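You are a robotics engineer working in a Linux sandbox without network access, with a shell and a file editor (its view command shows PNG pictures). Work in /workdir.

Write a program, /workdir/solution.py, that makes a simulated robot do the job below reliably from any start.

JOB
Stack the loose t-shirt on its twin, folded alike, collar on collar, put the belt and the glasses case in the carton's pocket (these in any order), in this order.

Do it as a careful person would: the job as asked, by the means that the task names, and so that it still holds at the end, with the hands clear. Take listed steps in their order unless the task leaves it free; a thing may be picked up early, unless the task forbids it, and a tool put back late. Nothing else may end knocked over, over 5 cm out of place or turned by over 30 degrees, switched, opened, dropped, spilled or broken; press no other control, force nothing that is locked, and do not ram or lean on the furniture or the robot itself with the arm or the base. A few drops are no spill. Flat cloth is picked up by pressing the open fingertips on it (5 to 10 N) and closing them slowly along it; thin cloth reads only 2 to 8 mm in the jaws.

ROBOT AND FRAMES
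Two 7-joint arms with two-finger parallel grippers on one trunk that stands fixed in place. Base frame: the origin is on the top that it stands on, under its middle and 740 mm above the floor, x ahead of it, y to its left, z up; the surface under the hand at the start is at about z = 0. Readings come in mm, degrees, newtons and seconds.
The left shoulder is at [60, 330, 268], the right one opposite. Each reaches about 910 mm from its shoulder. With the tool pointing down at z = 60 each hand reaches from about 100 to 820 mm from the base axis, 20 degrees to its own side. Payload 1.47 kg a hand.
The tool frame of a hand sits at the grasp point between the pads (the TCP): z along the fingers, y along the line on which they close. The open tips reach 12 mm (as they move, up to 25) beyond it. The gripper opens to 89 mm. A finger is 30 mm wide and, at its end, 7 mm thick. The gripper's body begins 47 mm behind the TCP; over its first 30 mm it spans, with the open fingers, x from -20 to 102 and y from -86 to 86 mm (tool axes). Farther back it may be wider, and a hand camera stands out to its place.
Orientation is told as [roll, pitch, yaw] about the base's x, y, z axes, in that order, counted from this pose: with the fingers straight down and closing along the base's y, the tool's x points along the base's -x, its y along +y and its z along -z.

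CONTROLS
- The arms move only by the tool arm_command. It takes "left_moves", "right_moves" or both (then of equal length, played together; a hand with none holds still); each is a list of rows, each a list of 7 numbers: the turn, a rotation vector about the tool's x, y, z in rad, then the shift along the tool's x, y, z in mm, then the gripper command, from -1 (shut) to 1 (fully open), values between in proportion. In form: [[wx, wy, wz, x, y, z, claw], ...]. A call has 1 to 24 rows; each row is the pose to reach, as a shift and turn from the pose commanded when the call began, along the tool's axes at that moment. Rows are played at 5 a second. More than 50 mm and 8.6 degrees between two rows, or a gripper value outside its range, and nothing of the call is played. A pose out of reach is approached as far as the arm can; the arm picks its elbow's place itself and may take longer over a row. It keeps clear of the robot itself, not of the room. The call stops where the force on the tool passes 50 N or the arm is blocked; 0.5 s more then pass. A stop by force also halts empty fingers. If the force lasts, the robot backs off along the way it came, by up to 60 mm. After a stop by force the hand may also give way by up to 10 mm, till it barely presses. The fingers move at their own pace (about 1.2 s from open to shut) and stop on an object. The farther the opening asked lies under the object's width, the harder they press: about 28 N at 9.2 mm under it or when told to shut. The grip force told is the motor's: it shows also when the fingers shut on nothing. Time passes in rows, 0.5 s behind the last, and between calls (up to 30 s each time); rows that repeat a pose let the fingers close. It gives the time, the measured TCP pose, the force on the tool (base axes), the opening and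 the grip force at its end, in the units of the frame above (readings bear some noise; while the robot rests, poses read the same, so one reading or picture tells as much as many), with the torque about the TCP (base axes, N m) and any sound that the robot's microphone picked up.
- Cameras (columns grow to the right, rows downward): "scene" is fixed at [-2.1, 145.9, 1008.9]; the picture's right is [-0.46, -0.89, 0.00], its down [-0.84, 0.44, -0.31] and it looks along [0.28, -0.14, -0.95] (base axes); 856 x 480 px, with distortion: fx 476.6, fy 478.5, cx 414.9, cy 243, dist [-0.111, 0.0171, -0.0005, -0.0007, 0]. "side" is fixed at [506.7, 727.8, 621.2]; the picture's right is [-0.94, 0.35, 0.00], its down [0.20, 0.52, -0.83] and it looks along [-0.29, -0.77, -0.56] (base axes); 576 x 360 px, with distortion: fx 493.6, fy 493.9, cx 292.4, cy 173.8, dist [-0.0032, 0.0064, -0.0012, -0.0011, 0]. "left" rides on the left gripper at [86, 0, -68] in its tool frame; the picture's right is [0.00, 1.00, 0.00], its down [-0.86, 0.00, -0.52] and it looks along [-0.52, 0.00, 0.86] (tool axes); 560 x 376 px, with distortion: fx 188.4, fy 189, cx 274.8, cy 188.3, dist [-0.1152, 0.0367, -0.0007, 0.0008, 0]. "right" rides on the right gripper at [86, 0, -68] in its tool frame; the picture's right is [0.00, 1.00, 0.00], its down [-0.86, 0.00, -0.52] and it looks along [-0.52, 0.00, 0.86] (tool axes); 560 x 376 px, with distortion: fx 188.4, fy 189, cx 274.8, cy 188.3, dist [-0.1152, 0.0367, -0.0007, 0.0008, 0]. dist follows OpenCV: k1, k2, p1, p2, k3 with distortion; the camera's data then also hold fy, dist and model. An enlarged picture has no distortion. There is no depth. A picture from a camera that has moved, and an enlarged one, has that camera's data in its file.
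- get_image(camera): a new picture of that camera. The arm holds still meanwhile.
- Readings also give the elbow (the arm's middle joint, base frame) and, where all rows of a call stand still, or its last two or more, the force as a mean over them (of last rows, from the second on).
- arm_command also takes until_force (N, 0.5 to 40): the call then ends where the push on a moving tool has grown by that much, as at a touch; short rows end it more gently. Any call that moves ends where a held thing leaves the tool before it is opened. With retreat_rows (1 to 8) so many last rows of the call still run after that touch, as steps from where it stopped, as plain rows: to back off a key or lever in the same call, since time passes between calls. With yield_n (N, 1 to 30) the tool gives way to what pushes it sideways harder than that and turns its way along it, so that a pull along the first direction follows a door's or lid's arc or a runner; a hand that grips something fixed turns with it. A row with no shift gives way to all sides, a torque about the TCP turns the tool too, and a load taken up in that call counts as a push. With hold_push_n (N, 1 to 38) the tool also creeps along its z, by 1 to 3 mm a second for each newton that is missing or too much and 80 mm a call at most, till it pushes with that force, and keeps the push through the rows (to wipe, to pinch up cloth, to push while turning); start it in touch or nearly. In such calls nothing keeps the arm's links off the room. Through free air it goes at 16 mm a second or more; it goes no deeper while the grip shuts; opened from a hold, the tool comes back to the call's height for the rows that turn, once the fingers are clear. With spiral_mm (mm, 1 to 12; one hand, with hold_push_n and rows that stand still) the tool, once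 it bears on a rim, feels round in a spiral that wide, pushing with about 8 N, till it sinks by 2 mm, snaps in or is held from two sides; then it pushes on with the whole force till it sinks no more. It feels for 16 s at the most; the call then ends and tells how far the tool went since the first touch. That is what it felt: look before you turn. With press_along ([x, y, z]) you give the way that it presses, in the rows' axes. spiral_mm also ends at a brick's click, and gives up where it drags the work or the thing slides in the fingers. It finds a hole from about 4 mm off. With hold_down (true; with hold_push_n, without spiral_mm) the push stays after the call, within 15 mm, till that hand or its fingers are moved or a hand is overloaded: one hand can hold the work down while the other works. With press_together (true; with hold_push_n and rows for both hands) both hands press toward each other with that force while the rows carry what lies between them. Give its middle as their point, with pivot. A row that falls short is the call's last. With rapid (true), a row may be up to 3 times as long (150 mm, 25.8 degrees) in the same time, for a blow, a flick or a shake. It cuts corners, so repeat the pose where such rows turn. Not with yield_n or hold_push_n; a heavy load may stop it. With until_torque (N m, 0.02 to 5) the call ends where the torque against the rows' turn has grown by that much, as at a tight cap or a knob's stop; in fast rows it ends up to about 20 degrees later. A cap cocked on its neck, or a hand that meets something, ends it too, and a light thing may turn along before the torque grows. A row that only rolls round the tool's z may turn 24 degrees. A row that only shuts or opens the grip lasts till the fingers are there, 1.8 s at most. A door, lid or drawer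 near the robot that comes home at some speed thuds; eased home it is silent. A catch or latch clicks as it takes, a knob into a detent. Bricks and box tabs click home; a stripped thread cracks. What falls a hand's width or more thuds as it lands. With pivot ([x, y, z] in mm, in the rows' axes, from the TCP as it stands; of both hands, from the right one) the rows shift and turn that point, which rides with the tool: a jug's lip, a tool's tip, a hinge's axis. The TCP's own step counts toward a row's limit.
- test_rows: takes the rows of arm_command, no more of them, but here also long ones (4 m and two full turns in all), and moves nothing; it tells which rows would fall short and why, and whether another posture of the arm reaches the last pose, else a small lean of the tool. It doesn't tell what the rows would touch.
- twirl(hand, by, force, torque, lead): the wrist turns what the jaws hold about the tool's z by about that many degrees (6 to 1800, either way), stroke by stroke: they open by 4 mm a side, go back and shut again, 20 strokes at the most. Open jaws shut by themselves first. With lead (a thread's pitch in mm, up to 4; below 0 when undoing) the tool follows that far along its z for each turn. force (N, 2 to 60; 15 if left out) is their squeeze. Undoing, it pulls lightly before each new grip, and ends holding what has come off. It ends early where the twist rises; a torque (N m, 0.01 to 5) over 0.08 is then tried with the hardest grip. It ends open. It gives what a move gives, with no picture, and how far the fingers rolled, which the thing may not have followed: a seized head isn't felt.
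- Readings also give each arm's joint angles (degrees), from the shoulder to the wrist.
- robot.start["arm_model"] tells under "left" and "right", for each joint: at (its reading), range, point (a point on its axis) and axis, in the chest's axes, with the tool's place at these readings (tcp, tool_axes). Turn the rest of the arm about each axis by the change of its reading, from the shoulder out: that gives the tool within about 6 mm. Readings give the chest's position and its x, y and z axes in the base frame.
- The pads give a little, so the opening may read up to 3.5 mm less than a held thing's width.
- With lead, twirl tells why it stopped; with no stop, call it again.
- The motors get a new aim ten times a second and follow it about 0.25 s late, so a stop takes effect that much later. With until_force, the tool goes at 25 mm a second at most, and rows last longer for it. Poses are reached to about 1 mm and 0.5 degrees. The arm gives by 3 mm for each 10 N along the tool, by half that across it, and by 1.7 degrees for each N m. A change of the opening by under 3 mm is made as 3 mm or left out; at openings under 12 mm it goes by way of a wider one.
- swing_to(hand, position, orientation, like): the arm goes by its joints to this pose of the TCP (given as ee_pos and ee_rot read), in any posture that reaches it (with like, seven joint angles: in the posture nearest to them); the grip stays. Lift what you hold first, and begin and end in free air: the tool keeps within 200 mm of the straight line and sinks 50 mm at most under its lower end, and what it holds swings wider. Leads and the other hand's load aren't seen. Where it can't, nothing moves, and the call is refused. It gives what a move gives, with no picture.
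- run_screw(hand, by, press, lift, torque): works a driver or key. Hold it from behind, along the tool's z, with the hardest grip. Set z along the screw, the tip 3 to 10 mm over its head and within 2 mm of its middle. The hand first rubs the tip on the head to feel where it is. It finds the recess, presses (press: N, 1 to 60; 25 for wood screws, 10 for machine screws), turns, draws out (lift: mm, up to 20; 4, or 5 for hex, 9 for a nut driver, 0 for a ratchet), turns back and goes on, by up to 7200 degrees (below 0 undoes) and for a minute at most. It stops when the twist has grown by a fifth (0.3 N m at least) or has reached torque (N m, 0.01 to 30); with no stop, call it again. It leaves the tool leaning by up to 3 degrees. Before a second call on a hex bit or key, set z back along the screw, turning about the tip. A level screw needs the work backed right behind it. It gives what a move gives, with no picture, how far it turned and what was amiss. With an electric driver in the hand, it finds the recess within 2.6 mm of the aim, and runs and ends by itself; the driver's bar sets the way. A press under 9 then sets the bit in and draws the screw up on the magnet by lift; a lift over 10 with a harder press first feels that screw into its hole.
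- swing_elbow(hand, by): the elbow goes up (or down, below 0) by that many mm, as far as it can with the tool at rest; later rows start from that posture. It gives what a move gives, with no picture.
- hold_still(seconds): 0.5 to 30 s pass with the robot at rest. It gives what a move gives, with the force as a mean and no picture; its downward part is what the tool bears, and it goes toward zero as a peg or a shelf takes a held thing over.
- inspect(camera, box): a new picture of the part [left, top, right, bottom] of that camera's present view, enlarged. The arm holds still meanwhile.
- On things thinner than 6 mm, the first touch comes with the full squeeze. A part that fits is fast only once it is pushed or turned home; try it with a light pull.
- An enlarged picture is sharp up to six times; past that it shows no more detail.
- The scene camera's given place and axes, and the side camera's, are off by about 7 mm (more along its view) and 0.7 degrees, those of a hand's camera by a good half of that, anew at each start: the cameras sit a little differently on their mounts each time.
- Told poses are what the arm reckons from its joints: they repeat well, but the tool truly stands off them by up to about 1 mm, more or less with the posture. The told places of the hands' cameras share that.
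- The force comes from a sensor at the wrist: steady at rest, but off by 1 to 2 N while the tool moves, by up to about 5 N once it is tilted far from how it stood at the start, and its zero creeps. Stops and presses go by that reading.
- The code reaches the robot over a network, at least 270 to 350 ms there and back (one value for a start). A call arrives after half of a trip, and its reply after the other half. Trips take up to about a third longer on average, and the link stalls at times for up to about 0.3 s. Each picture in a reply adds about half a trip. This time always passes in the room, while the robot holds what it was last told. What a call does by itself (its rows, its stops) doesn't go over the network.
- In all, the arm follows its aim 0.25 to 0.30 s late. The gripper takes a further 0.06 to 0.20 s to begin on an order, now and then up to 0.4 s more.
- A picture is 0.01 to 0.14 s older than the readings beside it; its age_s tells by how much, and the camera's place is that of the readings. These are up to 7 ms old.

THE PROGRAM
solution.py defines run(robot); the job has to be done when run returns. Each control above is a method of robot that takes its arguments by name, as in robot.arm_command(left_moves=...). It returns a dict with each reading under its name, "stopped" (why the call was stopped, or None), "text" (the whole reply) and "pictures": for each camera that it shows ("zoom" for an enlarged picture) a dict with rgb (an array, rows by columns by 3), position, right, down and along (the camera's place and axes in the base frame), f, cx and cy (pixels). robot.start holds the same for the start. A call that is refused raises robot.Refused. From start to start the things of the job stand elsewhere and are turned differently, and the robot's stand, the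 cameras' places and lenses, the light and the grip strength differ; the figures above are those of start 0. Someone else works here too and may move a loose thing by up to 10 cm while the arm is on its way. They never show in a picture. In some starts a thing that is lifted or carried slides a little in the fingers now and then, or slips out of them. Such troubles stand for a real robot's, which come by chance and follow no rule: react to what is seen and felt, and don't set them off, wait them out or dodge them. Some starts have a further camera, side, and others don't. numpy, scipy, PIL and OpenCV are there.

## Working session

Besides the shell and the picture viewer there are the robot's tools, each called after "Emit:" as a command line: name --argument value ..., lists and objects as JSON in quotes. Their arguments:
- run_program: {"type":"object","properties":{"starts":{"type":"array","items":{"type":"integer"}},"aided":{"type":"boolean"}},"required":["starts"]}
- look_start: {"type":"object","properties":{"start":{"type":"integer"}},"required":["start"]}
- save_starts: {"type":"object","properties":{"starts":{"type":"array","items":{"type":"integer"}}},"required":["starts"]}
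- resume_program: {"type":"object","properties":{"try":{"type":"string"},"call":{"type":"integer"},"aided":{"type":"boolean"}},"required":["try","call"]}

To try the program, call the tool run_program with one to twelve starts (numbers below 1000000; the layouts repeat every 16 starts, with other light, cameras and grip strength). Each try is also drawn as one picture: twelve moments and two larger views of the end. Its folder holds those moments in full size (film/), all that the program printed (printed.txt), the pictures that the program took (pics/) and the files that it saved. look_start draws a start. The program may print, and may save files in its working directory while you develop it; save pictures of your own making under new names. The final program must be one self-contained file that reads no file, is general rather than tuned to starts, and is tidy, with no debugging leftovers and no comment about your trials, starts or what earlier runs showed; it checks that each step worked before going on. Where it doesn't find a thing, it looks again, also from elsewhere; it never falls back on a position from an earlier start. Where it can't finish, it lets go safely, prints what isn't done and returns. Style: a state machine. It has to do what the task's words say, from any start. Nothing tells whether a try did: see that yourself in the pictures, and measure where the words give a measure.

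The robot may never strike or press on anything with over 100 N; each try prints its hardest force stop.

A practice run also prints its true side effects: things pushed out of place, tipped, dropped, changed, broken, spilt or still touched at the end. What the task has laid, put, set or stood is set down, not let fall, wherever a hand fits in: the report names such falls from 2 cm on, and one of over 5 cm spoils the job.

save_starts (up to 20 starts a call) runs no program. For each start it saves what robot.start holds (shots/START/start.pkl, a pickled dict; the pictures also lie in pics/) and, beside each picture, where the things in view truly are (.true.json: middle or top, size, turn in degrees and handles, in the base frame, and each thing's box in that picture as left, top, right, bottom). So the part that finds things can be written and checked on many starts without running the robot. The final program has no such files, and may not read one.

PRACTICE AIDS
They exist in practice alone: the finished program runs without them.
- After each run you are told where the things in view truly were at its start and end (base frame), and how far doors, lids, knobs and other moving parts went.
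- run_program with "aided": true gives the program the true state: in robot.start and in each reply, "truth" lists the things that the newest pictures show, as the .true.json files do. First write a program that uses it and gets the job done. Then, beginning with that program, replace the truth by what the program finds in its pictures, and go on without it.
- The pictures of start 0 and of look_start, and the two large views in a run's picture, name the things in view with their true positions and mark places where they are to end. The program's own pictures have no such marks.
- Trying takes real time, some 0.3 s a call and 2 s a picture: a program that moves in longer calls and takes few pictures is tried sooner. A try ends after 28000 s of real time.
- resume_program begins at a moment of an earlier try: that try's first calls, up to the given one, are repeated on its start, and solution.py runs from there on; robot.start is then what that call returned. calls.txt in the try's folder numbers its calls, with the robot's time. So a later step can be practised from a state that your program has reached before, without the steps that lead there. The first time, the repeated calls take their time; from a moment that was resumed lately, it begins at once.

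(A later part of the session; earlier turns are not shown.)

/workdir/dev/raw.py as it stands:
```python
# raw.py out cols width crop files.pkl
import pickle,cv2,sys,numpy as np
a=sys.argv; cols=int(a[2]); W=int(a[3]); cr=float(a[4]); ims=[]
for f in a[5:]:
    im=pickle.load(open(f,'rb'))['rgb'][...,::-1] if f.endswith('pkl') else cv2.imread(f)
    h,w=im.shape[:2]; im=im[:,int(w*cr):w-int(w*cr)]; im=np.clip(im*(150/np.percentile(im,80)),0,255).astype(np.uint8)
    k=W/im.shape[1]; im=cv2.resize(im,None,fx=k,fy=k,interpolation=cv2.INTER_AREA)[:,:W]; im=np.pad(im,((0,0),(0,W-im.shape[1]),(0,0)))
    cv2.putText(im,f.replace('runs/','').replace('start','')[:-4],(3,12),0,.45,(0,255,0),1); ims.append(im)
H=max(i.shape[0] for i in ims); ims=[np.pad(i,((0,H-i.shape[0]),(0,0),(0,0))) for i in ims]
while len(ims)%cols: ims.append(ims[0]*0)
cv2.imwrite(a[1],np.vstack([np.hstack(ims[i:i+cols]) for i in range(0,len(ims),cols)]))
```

Emit:
run_program --starts '[1012,1013,1014,1015,1016,1017,1018,1019,1024,1025,1026,1027]'

```text
start 1012: the program ran to its end; ended at 370 s after 159 calls; force stops 0; side effects: none; picture: runs/034_start1012/film.png
truly, at the start (base frame, mm): yellow t-shirt middle [518.0, -103.0, 30.0], its own corners (two of the hem, then the upper outer ends) [[482.0, -115.0, 8.0], [510.0, -120.0, 1.0], [567.0, -193.0, 1.0], [500.0, 0.0, 1.0]], the middle of its top edge [563.0, -81.0, 2.0], 21% lying open; belt middle [139.0, 177.0, 13.0], turned -34.0 degrees; carton's pocket top [453.0, 116.0, 4.0], turned -92.0 degrees; glasses case middle [231.0, 173.0, 18.0], turned 179.0 degrees; folded yellow t-shirt middle [456.0, 278.0, 14.0], turned -92.0 degrees; returns carton middle [457.0, 235.0, 23.0], turned -92.0 degrees; scrap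 tray middle [378.0, 517.0, 20.0], turned -90.0 degrees
truly, at the end (base frame, mm): yellow t-shirt middle [452.0, 280.0, 36.0], its own corners (two of the hem, then the upper outer ends) [[541.0, 291.0, 38.0], [533.0, 241.0, 36.0], [499.0, 252.0, 40.0], [503.0, 379.0, 23.0]], the middle of its top edge [564.0, 270.0, 26.0], 27% lying open; belt middle [387.0, 114.0, 17.0], turned -66.0 degrees; carton's pocket top [453.0, 116.0, 4.0], turned -92.0 degrees; glasses case middle [516.0, 114.0, 22.0], turned -92.0 degrees; little bottle middle [324.0, -497.0, 39.0], turned -45.0 degrees; little bottle middle [456.0, -501.0, 39.0], turned -120.0 degrees; soap middle [390.0, -525.0, 28.0], turned -82.0 degrees; nail brush middle [324.0, -565.0, 35.0], turned -96.0 degrees; little bottle middle [456.0, -565.0, 39.0], turned -95.0 degrees; scrap tray middle [378.0, 517.0, 20.0], turned -90.0 degrees; soap middle [390.0, -605.0, 28.0], turned -96.0 degrees; little bottle middle [456.0, -629.0, 39.0], turned -70.0 degrees; gift box middle [338.0, -565.0, 17.0], turned 0.0 degrees; blue roller middle [398.0, 654.0, 40.0], turned -90.0 degrees; folded yellow t-shirt middle [457.0, 278.0, 14.0], turned -92.0 degrees; returns carton middle [457.0, 235.0, 23.0], turned -92.0 degrees

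start 1013: the program ran to its end; ended at 358 s after 159 calls; force stops 0; side effects: none; picture: runs/034_start1013/film.png
truly, at the start (base frame, mm): yellow t-shirt middle [488.0, -113.0, 30.0], its own corners (two of the hem, then the upper outer ends) [[454.0, -129.0, 7.0], [481.0, -131.0, 1.0], [545.0, -199.0, 1.0], [461.0, -13.0, 1.0]], the middle of its top edge [531.0, -88.0, 1.0], 21% lying open; belt middle [227.0, 73.0, 13.0], turned -96.0 degrees; carton's pocket top [431.0, 110.0, 4.0], turned -92.0 degrees; glasses case middle [173.0, 235.0, 18.0], turned 42.0 degrees; folded yellow t-shirt middle [435.0, 272.0, 14.0], turned -93.0 degrees; returns carton middle [436.0, 229.0, 23.0], turned -92.0 degrees; scrap tray middle [378.0, 517.0, 20.0], turned -90.0 degrees
truly, at the end (base frame, mm): yellow t-shirt middle [427.0, 278.0, 37.0], its own corners (two of the hem, then the upper outer ends) [[514.0, 285.0, 36.0], [514.0, 260.0, 38.0], [480.0, 261.0, 37.0], [466.0, 322.0, 39.0]], the middle of its top edge [540.0, 269.0, 30.0], 27% lying open; belt middle [358.0, 112.0, 17.0], turned -158.0 degrees; carton's pocket top [431.0, 110.0, 4.0], turned -92.0 degrees; glasses case middle [485.0, 107.0, 22.0], turned 88.0 degrees; little bottle middle [324.0, -497.0, 39.0], turned -45.0 degrees; little bottle middle [456.0, -501.0, 39.0], turned -120.0 degrees; soap middle [390.0, -525.0, 28.0], turned -82.0 degrees; nail brush middle [324.0, -565.0, 35.0], turned -96.0 degrees; little bottle middle [456.0, -565.0, 39.0], turned -95.0 degrees; scrap tray middle [378.0, 517.0, 20.0], turned -90.0 degrees; soap middle [390.0, -605.0, 28.0], turned -96.0 degrees; little bottle middle [456.0, -629.0, 39.0], turned -70.0 degrees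; gift box middle [338.0, -565.0, 17.0], turned 0.0 degrees; blue roller middle [398.0, 654.0, 40.0], turned -90.0 degrees; folded yellow t-shirt middle [436.0, 272.0, 14.0], turned -93.0 degrees; returns carton middle [436.0, 229.0, 23.0], turned -92.0 degrees

start 1014: the program ran to its end; ended at 363 s after 160 calls; force stops 0; side effects: none; picture: runs/034_start1014/film.png
truly, at the start (base frame, mm): yellow t-shirt middle [490.0, -109.0, 30.0], its own corners (two of the hem, then the upper outer ends) [[452.0, -110.0, 8.0], [476.0, -123.0, 1.0], [510.0, -210.0, 1.0], [502.0, -6.0, 1.0]], the middle of its top edge [539.0, -101.0, 1.0], 21% lying open; belt middle [187.0, 109.0, 13.0], turned -90.0 degrees; carton's pocket top [436.0, 104.0, 4.0], turned -89.0 degrees; glasses case middle [186.0, 244.0, 18.0], turned -31.0 degrees; folded yellow t-shirt middle [431.0, 266.0, 14.0], turned -90.0 degrees; returns carton middle [434.0, 223.0, 23.0], turned -89.0 degrees; scrap tray middle [378.0, 517.0, 20.0], turned -90.0 degrees
truly, at the end (base frame, mm): yellow t-shirt middle [425.0, 272.0, 37.0], its own corners (two of the hem, then the upper outer ends) [[501.0, 297.0, 38.0], [505.0, 237.0, 29.0], [478.0, 245.0, 35.0], [473.0, 312.0, 35.0]], the middle of its top edge [542.0, 272.0, 26.0], 29% lying open; belt middle [362.0, 104.0, 17.0], turned -119.0 degrees; carton's pocket top [436.0, 104.0, 4.0], turned -89.0 degrees; glasses case middle [488.0, 104.0, 22.0], turned 91.0 degrees; little bottle middle [324.0, -497.0, 39.0], turned -45.0 degrees; little bottle middle [456.0, -501.0, 39.0], turned -120.0 degrees; soap middle [390.0, -525.0, 28.0], turned -82.0 degrees; nail brush middle [324.0, -565.0, 35.0], turned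 -96.0 degrees; little bottle middle [456.0, -565.0, 39.0], turned -95.0 degrees; scrap tray middle [378.0, 517.0, 20.0], turned -90.0 degrees; soap middle [390.0, -605.0, 28.0], turned -96.0 degrees; little bottle middle [456.0, -629.0, 39.0], turned -70.0 degrees; gift box middle [338.0, -565.0, 17.0], turned 0.0 degrees; blue roller middle [398.0, 654.0, 40.0], turned -90.0 degrees; folded yellow t-shirt middle [432.0, 266.0, 14.0], turned -89.0 degrees; returns carton middle [434.0, 223.0, 23.0], turned -89.0 degrees

start 1015: the program ran to its end; ended at 369 s after 159 calls; force stops 0; side effects: none; picture: runs/034_start1015/film.png
truly, at the start (base frame, mm): yellow t-shirt middle [506.0, -123.0, 30.0], its own corners (two of the hem, then the upper outer ends) [[470.0, -133.0, 8.0], [496.0, -139.0, 1.0], [550.0, -216.0, 1.0], [494.0, -19.0, 1.0]], the middle of its top edge [552.0, -104.0, 1.0], 22% lying open; belt middle [176.0, 89.0, 13.0], turned 110.0 degrees; carton's pocket top [507.0, 114.0, 4.0], turned -86.0 degrees; glasses case middle [225.0, 294.0, 18.0], turned 164.0 degrees; folded yellow t-shirt middle [494.0, 275.0, 14.0], turned -87.0 degrees; returns carton middle [500.0, 233.0, 23.0], turned -86.0 degrees; scrap tray middle [378.0, 517.0, 20.0], turned -90.0 degrees
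truly, at the end (base frame, mm): yellow t-shirt middle [488.0, 281.0, 38.0], its own corners (two of the hem, then the upper outer ends) [[577.0, 322.0, 30.0], [573.0, 261.0, 30.0], [519.0, 273.0, 34.0], [534.0, 337.0, 34.0]], the middle of its top edge [602.0, 290.0, 27.0], 28% lying open; belt middle [437.0, 110.0, 17.0], turned 85.0 degrees; carton's pocket top [507.0, 114.0, 4.0], turned -86.0 degrees; glasses case middle [563.0, 122.0, 22.0], turned 94.0 degrees; little bottle middle [324.0, -497.0, 39.0], turned -45.0 degrees; little bottle middle [456.0, -501.0, 39.0], turned -120.0 degrees; soap middle [390.0, -525.0, 28.0], turned -82.0 degrees; nail brush middle [324.0, -565.0, 35.0], turned -96.0 degrees; little bottle middle [456.0, -565.0, 39.0], turned -95.0 degrees; scrap tray middle [378.0, 517.0, 20.0], turned -90.0 degrees; soap middle [390.0, -605.0, 28.0], turned -96.0 degrees; little bottle middle [456.0, -629.0, 39.0], turned -70.0 degrees; gift box middle [338.0, -565.0, 17.0], turned 0.0 degrees; blue roller middle [398.0, 654.0, 40.0], turned -90.0 degrees; folded yellow t-shirt middle [495.0, 275.0, 14.0], turned -87.0 degrees; blue roller middle [398.0, 706.0, 40.0], turned -90.0 degrees

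start 1016: the program ran to its end; ended at 420 s after 181 calls; force stops 0; side effects: none; picture: runs/034_start1016/film.png
truly, at the start (base frame, mm): yellow t-shirt middle [521.0, 205.0, 30.0], its own corners (two of the hem, then the upper outer ends) [[494.0, 179.0, 8.0], [521.0, 186.0, 1.0], [604.0, 144.0, 1.0], [461.0, 290.0, 1.0]], the middle of its top edge [553.0, 244.0, 1.0], 21% lying open; belt middle [141.0, 600.0, 13.0], turned 0.0 degrees; carton's pocket top [424.0, 409.0, 4.0], turned -91.0 degrees; glasses case middle [180.0, 440.0, 18.0], turned -99.0 degrees; little bottle middle [324.0, -197.0, 39.0], turned -45.0 degrees; little bottle middle [456.0, -201.0, 39.0], turned -120.0 degrees; soap middle [390.0, -225.0, 28.0], turned -82.0 degrees; nail brush middle [324.0, -265.0, 35.0], turned -96.0 degrees; little bottle middle [456.0, -265.0, 39.0], turned -95.0 degrees; gift box middle [338.0, -265.0, 17.0], turned 0.0 degrees; soap middle [390.0, -305.0, 28.0], turned -96.0 degrees; little bottle middle [456.0, -329.0, 39.0], turned -70.0 degrees
truly, at the end (base frame, mm): yellow t-shirt middle [418.0, 572.0, 37.0], its own corners (two of the hem, then the upper outer ends) [[500.0, 582.0, 34.0], [497.0, 561.0, 40.0], [462.0, 520.0, 36.0], [460.0, 604.0, 37.0]], the middle of its top edge [530.0, 567.0, 26.0], 28% lying open; belt middle [349.0, 412.0, 17.0], turned -152.0 degrees; carton's pocket top [424.0, 409.0, 4.0], turned -92.0 degrees; glasses case middle [478.0, 407.0, 22.0], turned -92.0 degrees; returns carton middle [428.0, 528.0, 23.0], turned -92.0 degrees; little bottle middle [456.0, -329.0, 39.0], turned -70.0 degrees; pink towel middle [338.0, -546.0, 4.0], its own corners [[188.0, -402.0,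 3.0], [196.0, -680.0, 7.0], [487.0, -693.0, 3.0], [487.0, -397.0, 3.0]], 97% lying open; soap middle [390.0, -305.0, 28.0], turned -96.0 degrees; folded yellow t-shirt middle [428.0, 573.0, 14.0], turned -92.0 degrees; nail brush middle [324.0, -265.0, 35.0], turned -96.0 degrees; little bottle middle [456.0, -265.0, 39.0], turned -95.0 degrees; soap middle [390.0, -225.0, 28.0], turned -82.0 degrees; gift box middle [338.0, -265.0, 17.0], turned 0.0 degrees; little bottle middle [324.0, -197.0, 39.0], turned -45.0 degrees; little bottle middle [456.0, -201.0, 39.0], turned -120.0 degrees

start 1017: the program ran to its end; ended at 363 s after 159 calls; force stops 0; side effects: none; picture: runs/034_start1017/film.png
truly, at the start (base frame, mm): yellow t-shirt middle [456.0, -116.0, 30.0], its own corners (two of the hem, then the upper outer ends) [[428.0, -141.0, 7.0], [455.0, -135.0, 1.0], [536.0, -180.0, 1.0], [399.0, -29.0, 1.0]], the middle of its top edge [489.0, -78.0, 1.0], 21% lying open; belt middle [193.0, 66.0, 13.0], turned -146.0 degrees; carton's pocket top [433.0, 116.0, 4.0], turned -90.0 degrees; glasses case middle [60.0, 162.0, 18.0], turned -151.0 degrees; folded yellow t-shirt middle [430.0, 278.0, 14.0], turned -91.0 degrees; returns carton middle [433.0, 235.0, 23.0], turned -90.0 degrees; scrap tray middle [378.0, 517.0, 20.0], turned -90.0 degrees
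truly, at the end (base frame, mm): yellow t-shirt middle [425.0, 279.0, 37.0], its own corners (two of the hem, then the upper outer ends) [[498.0, 279.0, 37.0], [483.0, 243.0, 30.0], [487.0, 255.0, 32.0], [471.0, 336.0, 34.0]], the middle of its top edge [543.0, 281.0, 32.0], 28% lying open; belt middle [361.0, 118.0, 17.0], turned -176.0 degrees; carton's pocket top [433.0, 116.0, 4.0], turned -90.0 degrees; glasses case middle [487.0, 118.0, 22.0], turned -90.0 degrees; little bottle middle [324.0, -497.0, 39.0], turned -45.0 degrees; little bottle middle [456.0, -501.0, 39.0], turned -120.0 degrees; soap middle [390.0, -525.0, 28.0], turned -82.0 degrees; nail brush middle [324.0, -565.0, 35.0], turned -96.0 degrees; little bottle middle [456.0, -565.0, 39.0], turned -95.0 degrees; scrap tray middle [378.0, 517.0, 20.0], turned -90.0 degrees; soap middle [390.0, -605.0, 28.0], turned -96.0 degrees; little bottle middle [456.0, -629.0, 39.0], turned -70.0 degrees; gift box middle [338.0, -565.0, 17.0], turned 0.0 degrees; folded yellow t-shirt middle [431.0, 278.0, 14.0], turned -91.0 degrees; blue roller middle [398.0, 654.0, 40.0], turned -90.0 degrees; returns carton middle [433.0, 235.0, 23.0], turned -90.0 degrees

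start 1018: the program ran to its end; ended at 373 s after 159 calls; force stops 0; side effects: none; picture: runs/034_start1018/film.png
truly, at the start (base frame, mm): yellow t-shirt middle [489.0, -102.0, 30.0], its own corners (two of the hem, then the upper outer ends) [[460.0, -126.0, 8.0], [487.0, -121.0, 1.0], [567.0, -169.0, 1.0], [436.0, -12.0, 1.0]], the middle of its top edge [524.0, -66.0, 1.0], 21% lying open; belt middle [158.0, 18.0, 13.0], turned 46.0 degrees; carton's pocket top [412.0, 119.0, 4.0], turned -89.0 degrees; glasses case middle [89.0, 174.0, 18.0], turned 16.0 degrees; returns carton middle [410.0, 238.0, 23.0], turned -89.0 degrees; folded yellow t-shirt middle [407.0, 280.0, 14.0], turned -89.0 degrees
truly, at the end (base frame, mm): yellow t-shirt middle [404.0, 285.0, 37.0], its own corners (two of the hem, then the upper outer ends) [[494.0, 323.0, 35.0], [483.0, 253.0, 34.0], [449.0, 267.0, 38.0], [431.0, 318.0, 39.0]], the middle of its top edge [520.0, 288.0, 26.0], 29% lying open; belt middle [341.0, 117.0, 17.0], turned 17.0 degrees; carton's pocket top [412.0, 119.0, 4.0], turned -89.0 degrees; glasses case middle [469.0, 122.0, 22.0], turned 92.0 degrees; little bottle middle [324.0, -497.0, 39.0], turned -45.0 degrees; little bottle middle [456.0, -501.0, 39.0], turned -120.0 degrees; soap middle [390.0, -525.0, 28.0], turned -82.0 degrees; nail brush middle [324.0, -565.0, 35.0], turned -96.0 degrees; little bottle middle [456.0, -565.0, 39.0], turned -95.0 degrees; scrap tray middle [378.0, 517.0, 20.0], turned -90.0 degrees; soap middle [390.0, -605.0, 28.0], turned -96.0 degrees; little bottle middle [456.0, -629.0, 39.0], turned -70.0 degrees; gift box middle [338.0, -565.0, 17.0], turned 0.0 degrees; folded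 yellow t-shirt middle [408.0, 280.0, 14.0], turned -89.0 degrees; blue roller middle [398.0, 654.0, 40.0], turned -90.0 degrees; returns carton middle [410.0, 238.0, 23.0], turned -89.0 degrees

start 1019: the program ran to its end; ended at 718 s after 276 calls; force stops 0; side effects: none; picture: runs/034_start1019/film.png
truly, at the start (base frame, mm): yellow t-shirt middle [429.0, 187.0, 30.0], its own corners (two of the hem, then the upper outer ends) [[392.0, 180.0, 7.0], [418.0, 171.0, 1.0], [465.0, 91.0, 1.0], [425.0, 291.0, 1.0]], the middle of its top edge [477.0, 202.0, 1.0], 21% lying open; belt middle [178.0, 378.0, 13.0], turned -170.0 degrees; carton's pocket top [421.0, 417.0, 4.0], turned -89.0 degrees; glasses case middle [78.0, 536.0, 18.0], turned -162.0 degrees; little bottle middle [324.0, -197.0, 39.0], turned -45.0 degrees; little bottle middle [456.0, -201.0, 39.0], turned -120.0 degrees; soap middle [390.0, -225.0, 28.0], turned -82.0 degrees; nail brush middle [324.0, -265.0, 35.0], turned -96.0 degrees; little bottle middle [456.0, -265.0, 39.0], turned -95.0 degrees; gift box middle [338.0, -265.0, 17.0], turned 0.0 degrees; scrap tray middle [378.0, 817.0, 20.0], turned -90.0 degrees; soap middle [390.0, -305.0, 28.0], turned -96.0 degrees; little bottle middle [456.0, -329.0, 39.0], turned -70.0 degrees
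truly, at the end (base frame, mm): yellow t-shirt middle [410.0, 580.0, 37.0], its own corners (two of the hem, then the upper outer ends) [[491.0, 612.0, 32.0], [473.0, 580.0, 37.0], [453.0, 541.0, 34.0], [460.0, 631.0, 34.0]], the middle of its top edge [510.0, 589.0, 26.0], 28% lying open; belt middle [351.0, 417.0, 17.0], turned 100.0 degrees; carton's pocket top [421.0, 418.0, 4.0], turned -89.0 degrees; glasses case middle [479.0, 419.0, 22.0], turned 91.0 degrees; returns carton middle [418.0, 537.0, 23.0], turned -89.0 degrees; little bottle middle [456.0, -329.0, 39.0], turned -70.0 degrees; pink towel middle [338.0, -546.0, 4.0], its own corners [[188.0, -402.0, 3.0], [196.0, -680.0, 7.0], [487.0, -693.0, 3.0], [487.0, -397.0, 3.0]], 97% lying open; soap middle [390.0, -305.0, 28.0], turned -96.0 degrees; folded yellow t-shirt middle [416.0, 581.0, 14.0], turned -89.0 degrees; nail brush middle [324.0, -265.0, 35.0], turned -96.0 degrees; little bottle middle [456.0, -265.0, 39.0], turned -95.0 degrees; soap middle [390.0, -225.0, 28.0], turned -82.0 degrees; gift box middle [338.0, -265.0, 17.0], turned 0.0 degrees; little bottle middle [324.0, -197.0, 39.0], turned -45.0 degrees; little bottle middle [456.0, -201.0, 39.0], turned -120.0 degrees

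start 1024: the program ran to its end; ended at 389 s after 169 calls; force stops 0; side effects: none; picture: runs/034_start1024/film.png
truly, at the start (base frame, mm): yellow t-shirt middle [536.0, -81.0, 30.0], its own corners (two of the hem, then the upper outer ends) [[505.0, -103.0, 7.0], [533.0, -100.0, 1.0], [609.0, -153.0, 1.0], [488.0, 11.0, 1.0]], the middle of its top edge [573.0, -47.0, 1.0], 21% lying open; belt middle [129.0, 42.0, 13.0], turned -114.0 degrees; carton's pocket top [446.0, 108.0, 4.0], turned -88.0 degrees; glasses case middle [225.0, 121.0, 18.0], turned 17.0 degrees; folded yellow t-shirt middle [437.0, 269.0, 14.0], turned -88.0 degrees; returns carton middle [441.0, 227.0, 23.0], turned -88.0 degrees; scrap tray middle [378.0, 517.0, 20.0], turned -90.0 degrees
truly, at the end (base frame, mm): yellow t-shirt middle [420.0, 272.0, 37.0], its own corners (two of the hem, then the upper outer ends) [[521.0, 310.0, 31.0], [508.0, 241.0, 31.0], [481.0, 244.0, 39.0], [467.0, 322.0, 35.0]], the middle of its top edge [527.0, 279.0, 27.0], 27% lying open; belt middle [375.0, 99.0, 17.0], turned -172.0 degrees; carton's pocket top [447.0, 108.0, 4.0], turned -88.0 degrees; glasses case middle [506.0, 108.0, 22.0], turned 92.0 degrees; little bottle middle [324.0, -497.0, 39.0], turned -45.0 degrees; little bottle middle [456.0, -501.0, 39.0], turned -120.0 degrees; soap middle [390.0, -525.0, 28.0], turned -82.0 degrees; nail brush middle [324.0, -565.0, 35.0], turned -96.0 degrees; little bottle middle [456.0, -565.0, 39.0], turned -95.0 degrees; scrap tray middle [378.0, 517.0, 20.0], turned -90.0 degrees; soap middle [390.0, -605.0, 28.0], turned -96.0 degrees; little bottle middle [456.0, -629.0, 39.0], turned -70.0 degrees;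 gift box middle [338.0, -565.0, 17.0], turned 0.0 degrees; blue roller middle [398.0, 654.0, 40.0], turned -90.0 degrees; folded yellow t-shirt middle [440.0, 269.0, 14.0], turned -88.0 degrees; returns carton middle [442.0, 227.0, 23.0], turned -88.0 degrees

start 1025: the program ran to its end; ended at 408 s after 181 calls; force stops 0; side effects: none; picture: runs/034_start1025/film.png
truly, at the start (base frame, mm): yellow t-shirt middle [431.0, 84.0, 30.0], its own corners (two of the hem, then the upper outer ends) [[404.0, 58.0, 8.0], [431.0, 65.0, 1.0], [514.0, 22.0, 1.0], [372.0, 169.0, 1.0]], the middle of its top edge [463.0, 123.0, 1.0], 22% lying open; belt middle [192.0, 356.0, 13.0], turned -164.0 degrees; carton's pocket top [463.0, 307.0, 4.0], turned -92.0 degrees; glasses case middle [210.0, 522.0, 18.0], turned 22.0 degrees; thumb nut middle [311.0, 985.0, 70.0], turned -90.0 degrees; scrap tray middle [378.0, 717.0, 20.0], turned -90.0 degrees; guide bar middle [311.0, 985.0, 54.0], turned -90.0 degrees; blue roller middle [398.0, 854.0, 40.0], turned -90.0 degrees; little bottle middle [456.0, -301.0, 39.0], turned -120.0 degrees; blue roller middle [398.0, 906.0, 40.0], turned -90.0 degrees
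truly, at the end (base frame, mm): yellow t-shirt middle [454.0, 464.0, 38.0], its own corners (two of the hem, then the upper outer ends) [[542.0, 480.0, 33.0], [514.0, 419.0, 31.0], [490.0, 457.0, 33.0], [486.0, 510.0, 37.0]], the middle of its top edge [568.0, 470.0, 26.0], 28% lying open; belt middle [394.0, 306.0, 17.0], turned 78.0 degrees; carton's pocket top [463.0, 308.0, 4.0], turned -91.0 degrees; glasses case middle [521.0, 307.0, 22.0], turned -91.0 degrees; little bottle middle [456.0, -429.0, 39.0], turned -70.0 degrees; soap middle [390.0, -405.0, 28.0], turned -96.0 degrees; nail brush middle [324.0, -365.0, 35.0], turned -96.0 degrees; little bottle middle [456.0, -365.0, 39.0], turned -95.0 degrees; folded yellow t-shirt middle [463.0, 470.0, 14.0], turned -91.0 degrees; returns carton middle [465.0, 427.0, 23.0], turned -91.0 degrees; soap middle [390.0, -325.0, 28.0], turned -82.0 degrees; little bottle middle [324.0, -297.0, 39.0], turned -45.0 degrees; little bottle middle [456.0, -301.0, 39.0], turned -120.0 degrees; gift box middle [338.0, -365.0, 17.0], turned 0.0 degrees; pink towel middle [338.0, -646.0, 4.0], its own corners [[188.0, -502.0, 3.0], [196.0, -780.0, 7.0], [487.0, -793.0, 3.0], [487.0, -497.0, 3.0]], 97% lying open; scrap tray middle [378.0, 717.0, 20.0], turned -90.0 degrees

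start 1026: the program ran to its end; ended at 458 s after 191 calls; force stops 0; side effects: none; picture: runs/034_start1026/film.png
truly, at the start (base frame, mm): yellow t-shirt middle [463.0, -113.0, 30.0], its own corners (two of the hem, then the upper outer ends) [[428.0, -128.0, 7.0], [455.0, -131.0, 1.0], [516.0, -202.0, 1.0], [440.0, -12.0, 1.0]], the middle of its top edge [507.0, -90.0, 1.0], 21% lying open; belt middle [243.0, 125.0, 13.0], turned -174.0 degrees; carton's pocket top [433.0, 116.0, 4.0], turned -90.0 degrees; glasses case middle [176.0, 239.0, 18.0], turned 157.0 degrees; folded yellow t-shirt middle [431.0, 277.0, 14.0], turned -91.0 degrees; returns carton middle [433.0, 235.0, 23.0], turned -90.0 degrees; scrap tray middle [378.0, 517.0, 20.0], turned -90.0 degrees
truly, at the end (base frame, mm): yellow t-shirt middle [421.0, 280.0, 37.0], its own corners (two of the hem, then the upper outer ends) [[496.0, 293.0, 33.0], [509.0, 265.0, 36.0], [427.0, 222.0, 45.0], [464.0, 317.0, 33.0]], the middle of its top edge [530.0, 275.0, 26.0], 26% lying open; belt middle [364.0, 111.0, 17.0], turned 96.0 degrees; carton's pocket top [433.0, 116.0, 4.0], turned -90.0 degrees; glasses case middle [494.0, 115.0, 22.0], turned -90.0 degrees; little bottle middle [324.0, -497.0, 39.0], turned -45.0 degrees; little bottle middle [456.0, -501.0, 39.0], turned -120.0 degrees; soap middle [390.0, -525.0, 28.0], turned -82.0 degrees; nail brush middle [324.0, -565.0, 35.0], turned -96.0 degrees; little bottle middle [456.0, -565.0, 39.0], turned -95.0 degrees; scrap tray middle [378.0, 517.0, 20.0], turned -90.0 degrees; soap middle [390.0, -605.0, 28.0], turned -96.0 degrees; little bottle middle [456.0, -629.0, 39.0], turned -70.0 degrees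; gift box middle [338.0, -565.0, 17.0], turned 0.0 degrees; folded yellow t-shirt middle [432.0, 278.0, 14.0], turned -91.0 degrees; blue roller middle [398.0, 654.0, 40.0], turned -90.0 degrees; returns carton middle [433.0, 235.0, 23.0], turned -90.0 degrees

start 1027: the program ran to its end; ended at 372 s after 162 calls; force stops 0; side effects: none; picture: runs/034_start1027/film.png
truly, at the start (base frame, mm): yellow t-shirt middle [456.0, -105.0, 30.0], its own corners (two of the hem, then the upper outer ends) [[419.0, -113.0, 7.0], [446.0, -121.0, 1.0], [495.0, -200.0, 1.0], [448.0, -1.0, 1.0]], the middle of its top edge [503.0, -88.0, 1.0], 21% lying open; belt middle [217.0, 68.0, 13.0], turned 11.0 degrees; carton's pocket top [457.0, 115.0, 4.0], turned -91.0 degrees; glasses case middle [80.0, 150.0, 18.0], turned -31.0 degrees; folded yellow t-shirt middle [458.0, 277.0, 14.0], turned -92.0 degrees; returns carton middle [460.0, 234.0, 23.0], turned -91.0 degrees; scrap tray middle [328.0, 517.0, 20.0], turned -90.0 degrees
truly, at the end (base frame, mm): yellow t-shirt middle [457.0, 282.0, 37.0], its own corners (two of the hem, then the upper outer ends) [[535.0, 315.0, 33.0], [521.0, 262.0, 33.0], [491.0, 224.0, 36.0], [500.0, 345.0, 36.0]], the middle of its top edge [579.0, 280.0, 23.0], 29% lying open; belt middle [382.0, 120.0, 17.0], turned -24.0 degrees; carton's pocket top [457.0, 115.0, 4.0], turned -91.0 degrees; glasses case middle [510.0, 115.0, 22.0], turned -92.0 degrees; little bottle middle [406.0, -501.0, 39.0], turned -120.0 degrees; soap middle [340.0, -525.0, 28.0], turned -82.0 degrees; little bottle middle [406.0, -565.0, 39.0], turned -95.0 degrees; little bottle middle [274.0, -497.0, 39.0], turned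 -45.0 degrees; nail brush middle [274.0, -565.0, 35.0], turned -96.0 degrees; soap middle [340.0, -605.0, 28.0], turned -96.0 degrees; scrap tray middle [328.0, 517.0, 20.0], turned -90.0 degrees; little bottle middle [406.0, -629.0, 39.0], turned -70.0 degrees; blue roller middle [348.0, 654.0, 40.0], turned -90.0 degrees; gift box middle [288.0, -565.0, 17.0], turned 0.0 degrees; folded yellow t-shirt middle [459.0, 277.0, 14.0], turned -92.0 degrees; returns carton middle [460.0, 234.0, 23.0], turned -91.0 degrees
```

```bash
cd /workdir; cp solution.py dev/final_034.py; for d in runs/034_*; do echo $d; cat $d/printed.txt; done; python3 dev/fpile.py 034
```

```text
runs/034_start1012
runs/034_start1013
runs/034_start1014
runs/034_start1015
runs/034_start1016
runs/034_start1017
runs/034_start1018
runs/034_start1019
runs/034_start1024
runs/034_start1025
runs/034_start1026
runs/034_start1027
034_start1012 twin [216. 179.] front,left,back,right [10  8  2  6] larger [12. 14.] tips [116.  -2.] sail [-11.  -3.] landings 1
034_start1013 twin [218. 181.] front,left,back,right [9 3 2 4] larger [11.  6.] tips [115.   3.] sail [-15.  10.] landings 1
034_start1014 twin [220. 182.] front,left,back,right [10  9  5 -2] larger [15.  7.] tips [120.   5.] sail [-3.  2.] landings 1
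034_start1015 twin [218. 181.] front,left,back,right [7 8 2 1] larger [9. 8.] tips [111.   7.] sail [-16.   2.] landings 1
034_start1016 twin [220. 182.] front,left,back,right [ 9 -2  5 12] larger [14.  9.] tips [117.  -4.] sail [-9.  2.] landings 1
034_start1017 twin [222. 183.] front,left,back,right [14 -1 13  1] larger [27.  0.] tips [124.   5.] sail [0. 7.] landings 1
034_start1018 twin [219. 182.] front,left,back,right [17  5  2 -2] larger [18.  3.] tips [124.   1.] sail [-2.  7.] landings 1
034_start1019 twin [219. 182.] front,left,back,right [6 3 3 5] larger [10.  8.] tips [115.   5.] sail [-6.  2.] landings 1
034_start1024 twin [218. 181.] front,left,back,right [-6  1 14  0] larger [8. 2.] tips [103.  -1.] sail [-26.   4.] landings 3
034_start1025 twin [217. 180.] front,left,back,right [ 6 -4  4 11] larger [10.  7.] tips [114.  -1.] sail [-9.  6.] landings 1
034_start1026 twin [216. 178.] front,left,back,right [ 3  2  6 -3] larger [ 9. -1.] tips [110.  -3.] sail [-13.  -1.] landings 2
034_start1027 twin [217. 181.] front,left,back,right [18  1  0 -3] larger [18. -1.] tips [125.   4.] sail [4. 3.] landings 1
[  8.6   2.9   5.    2.5 116.2   1.4  -8.7   3.4] [6.  4.  4.2 4.8 6.1 3.6 7.9 3.4]
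```

View /tmp/a.png

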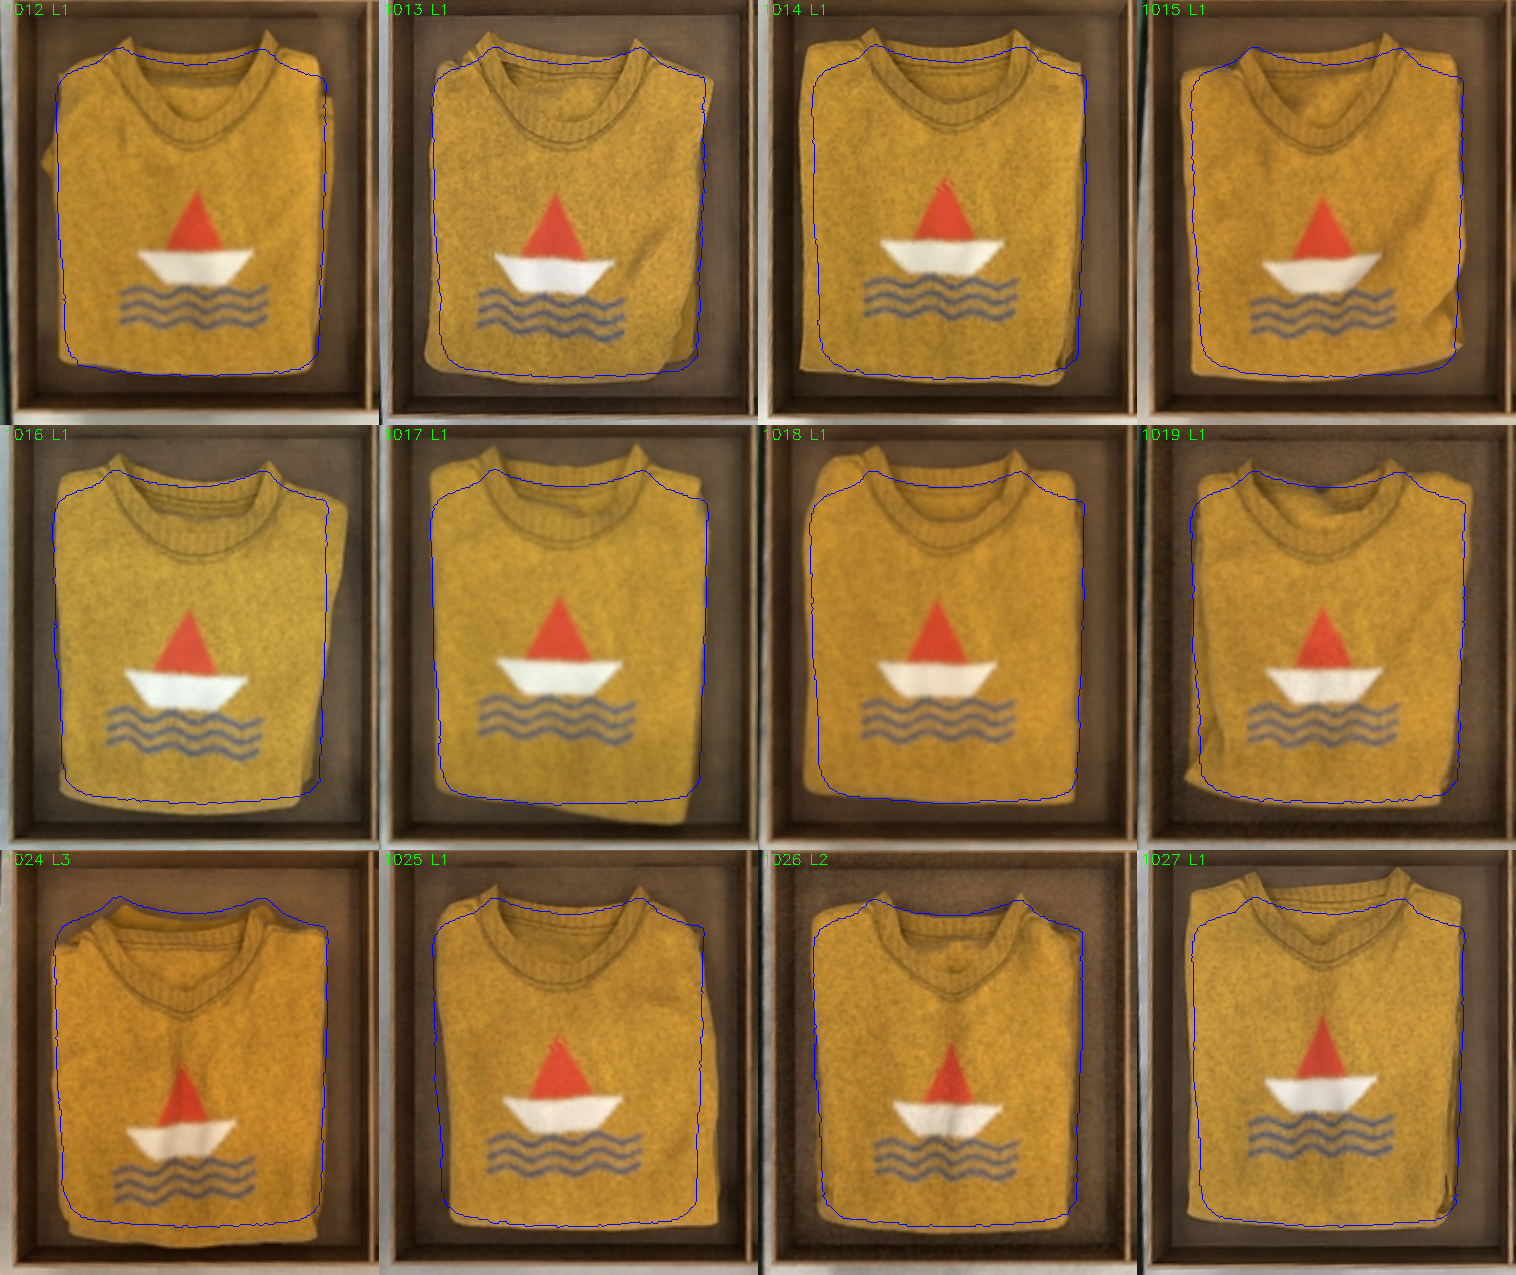

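```bash
cd /workdir; python3 dev/raw.py /tmp/a.png 6 320 0.0 $(ls runs/034_start1019/pics/*zoom.png | sed -n '4,27p'); python3 dev/raw.py /tmp/b.png 6 320 0.0 $(ls runs/034_start1026/pics/*zoom.png | sed -n '4,15p') $(ls runs/034_start1017/pics/*zoom.png | sed -n '7,13p' | sed 3d)
```

```text
(no output)
```

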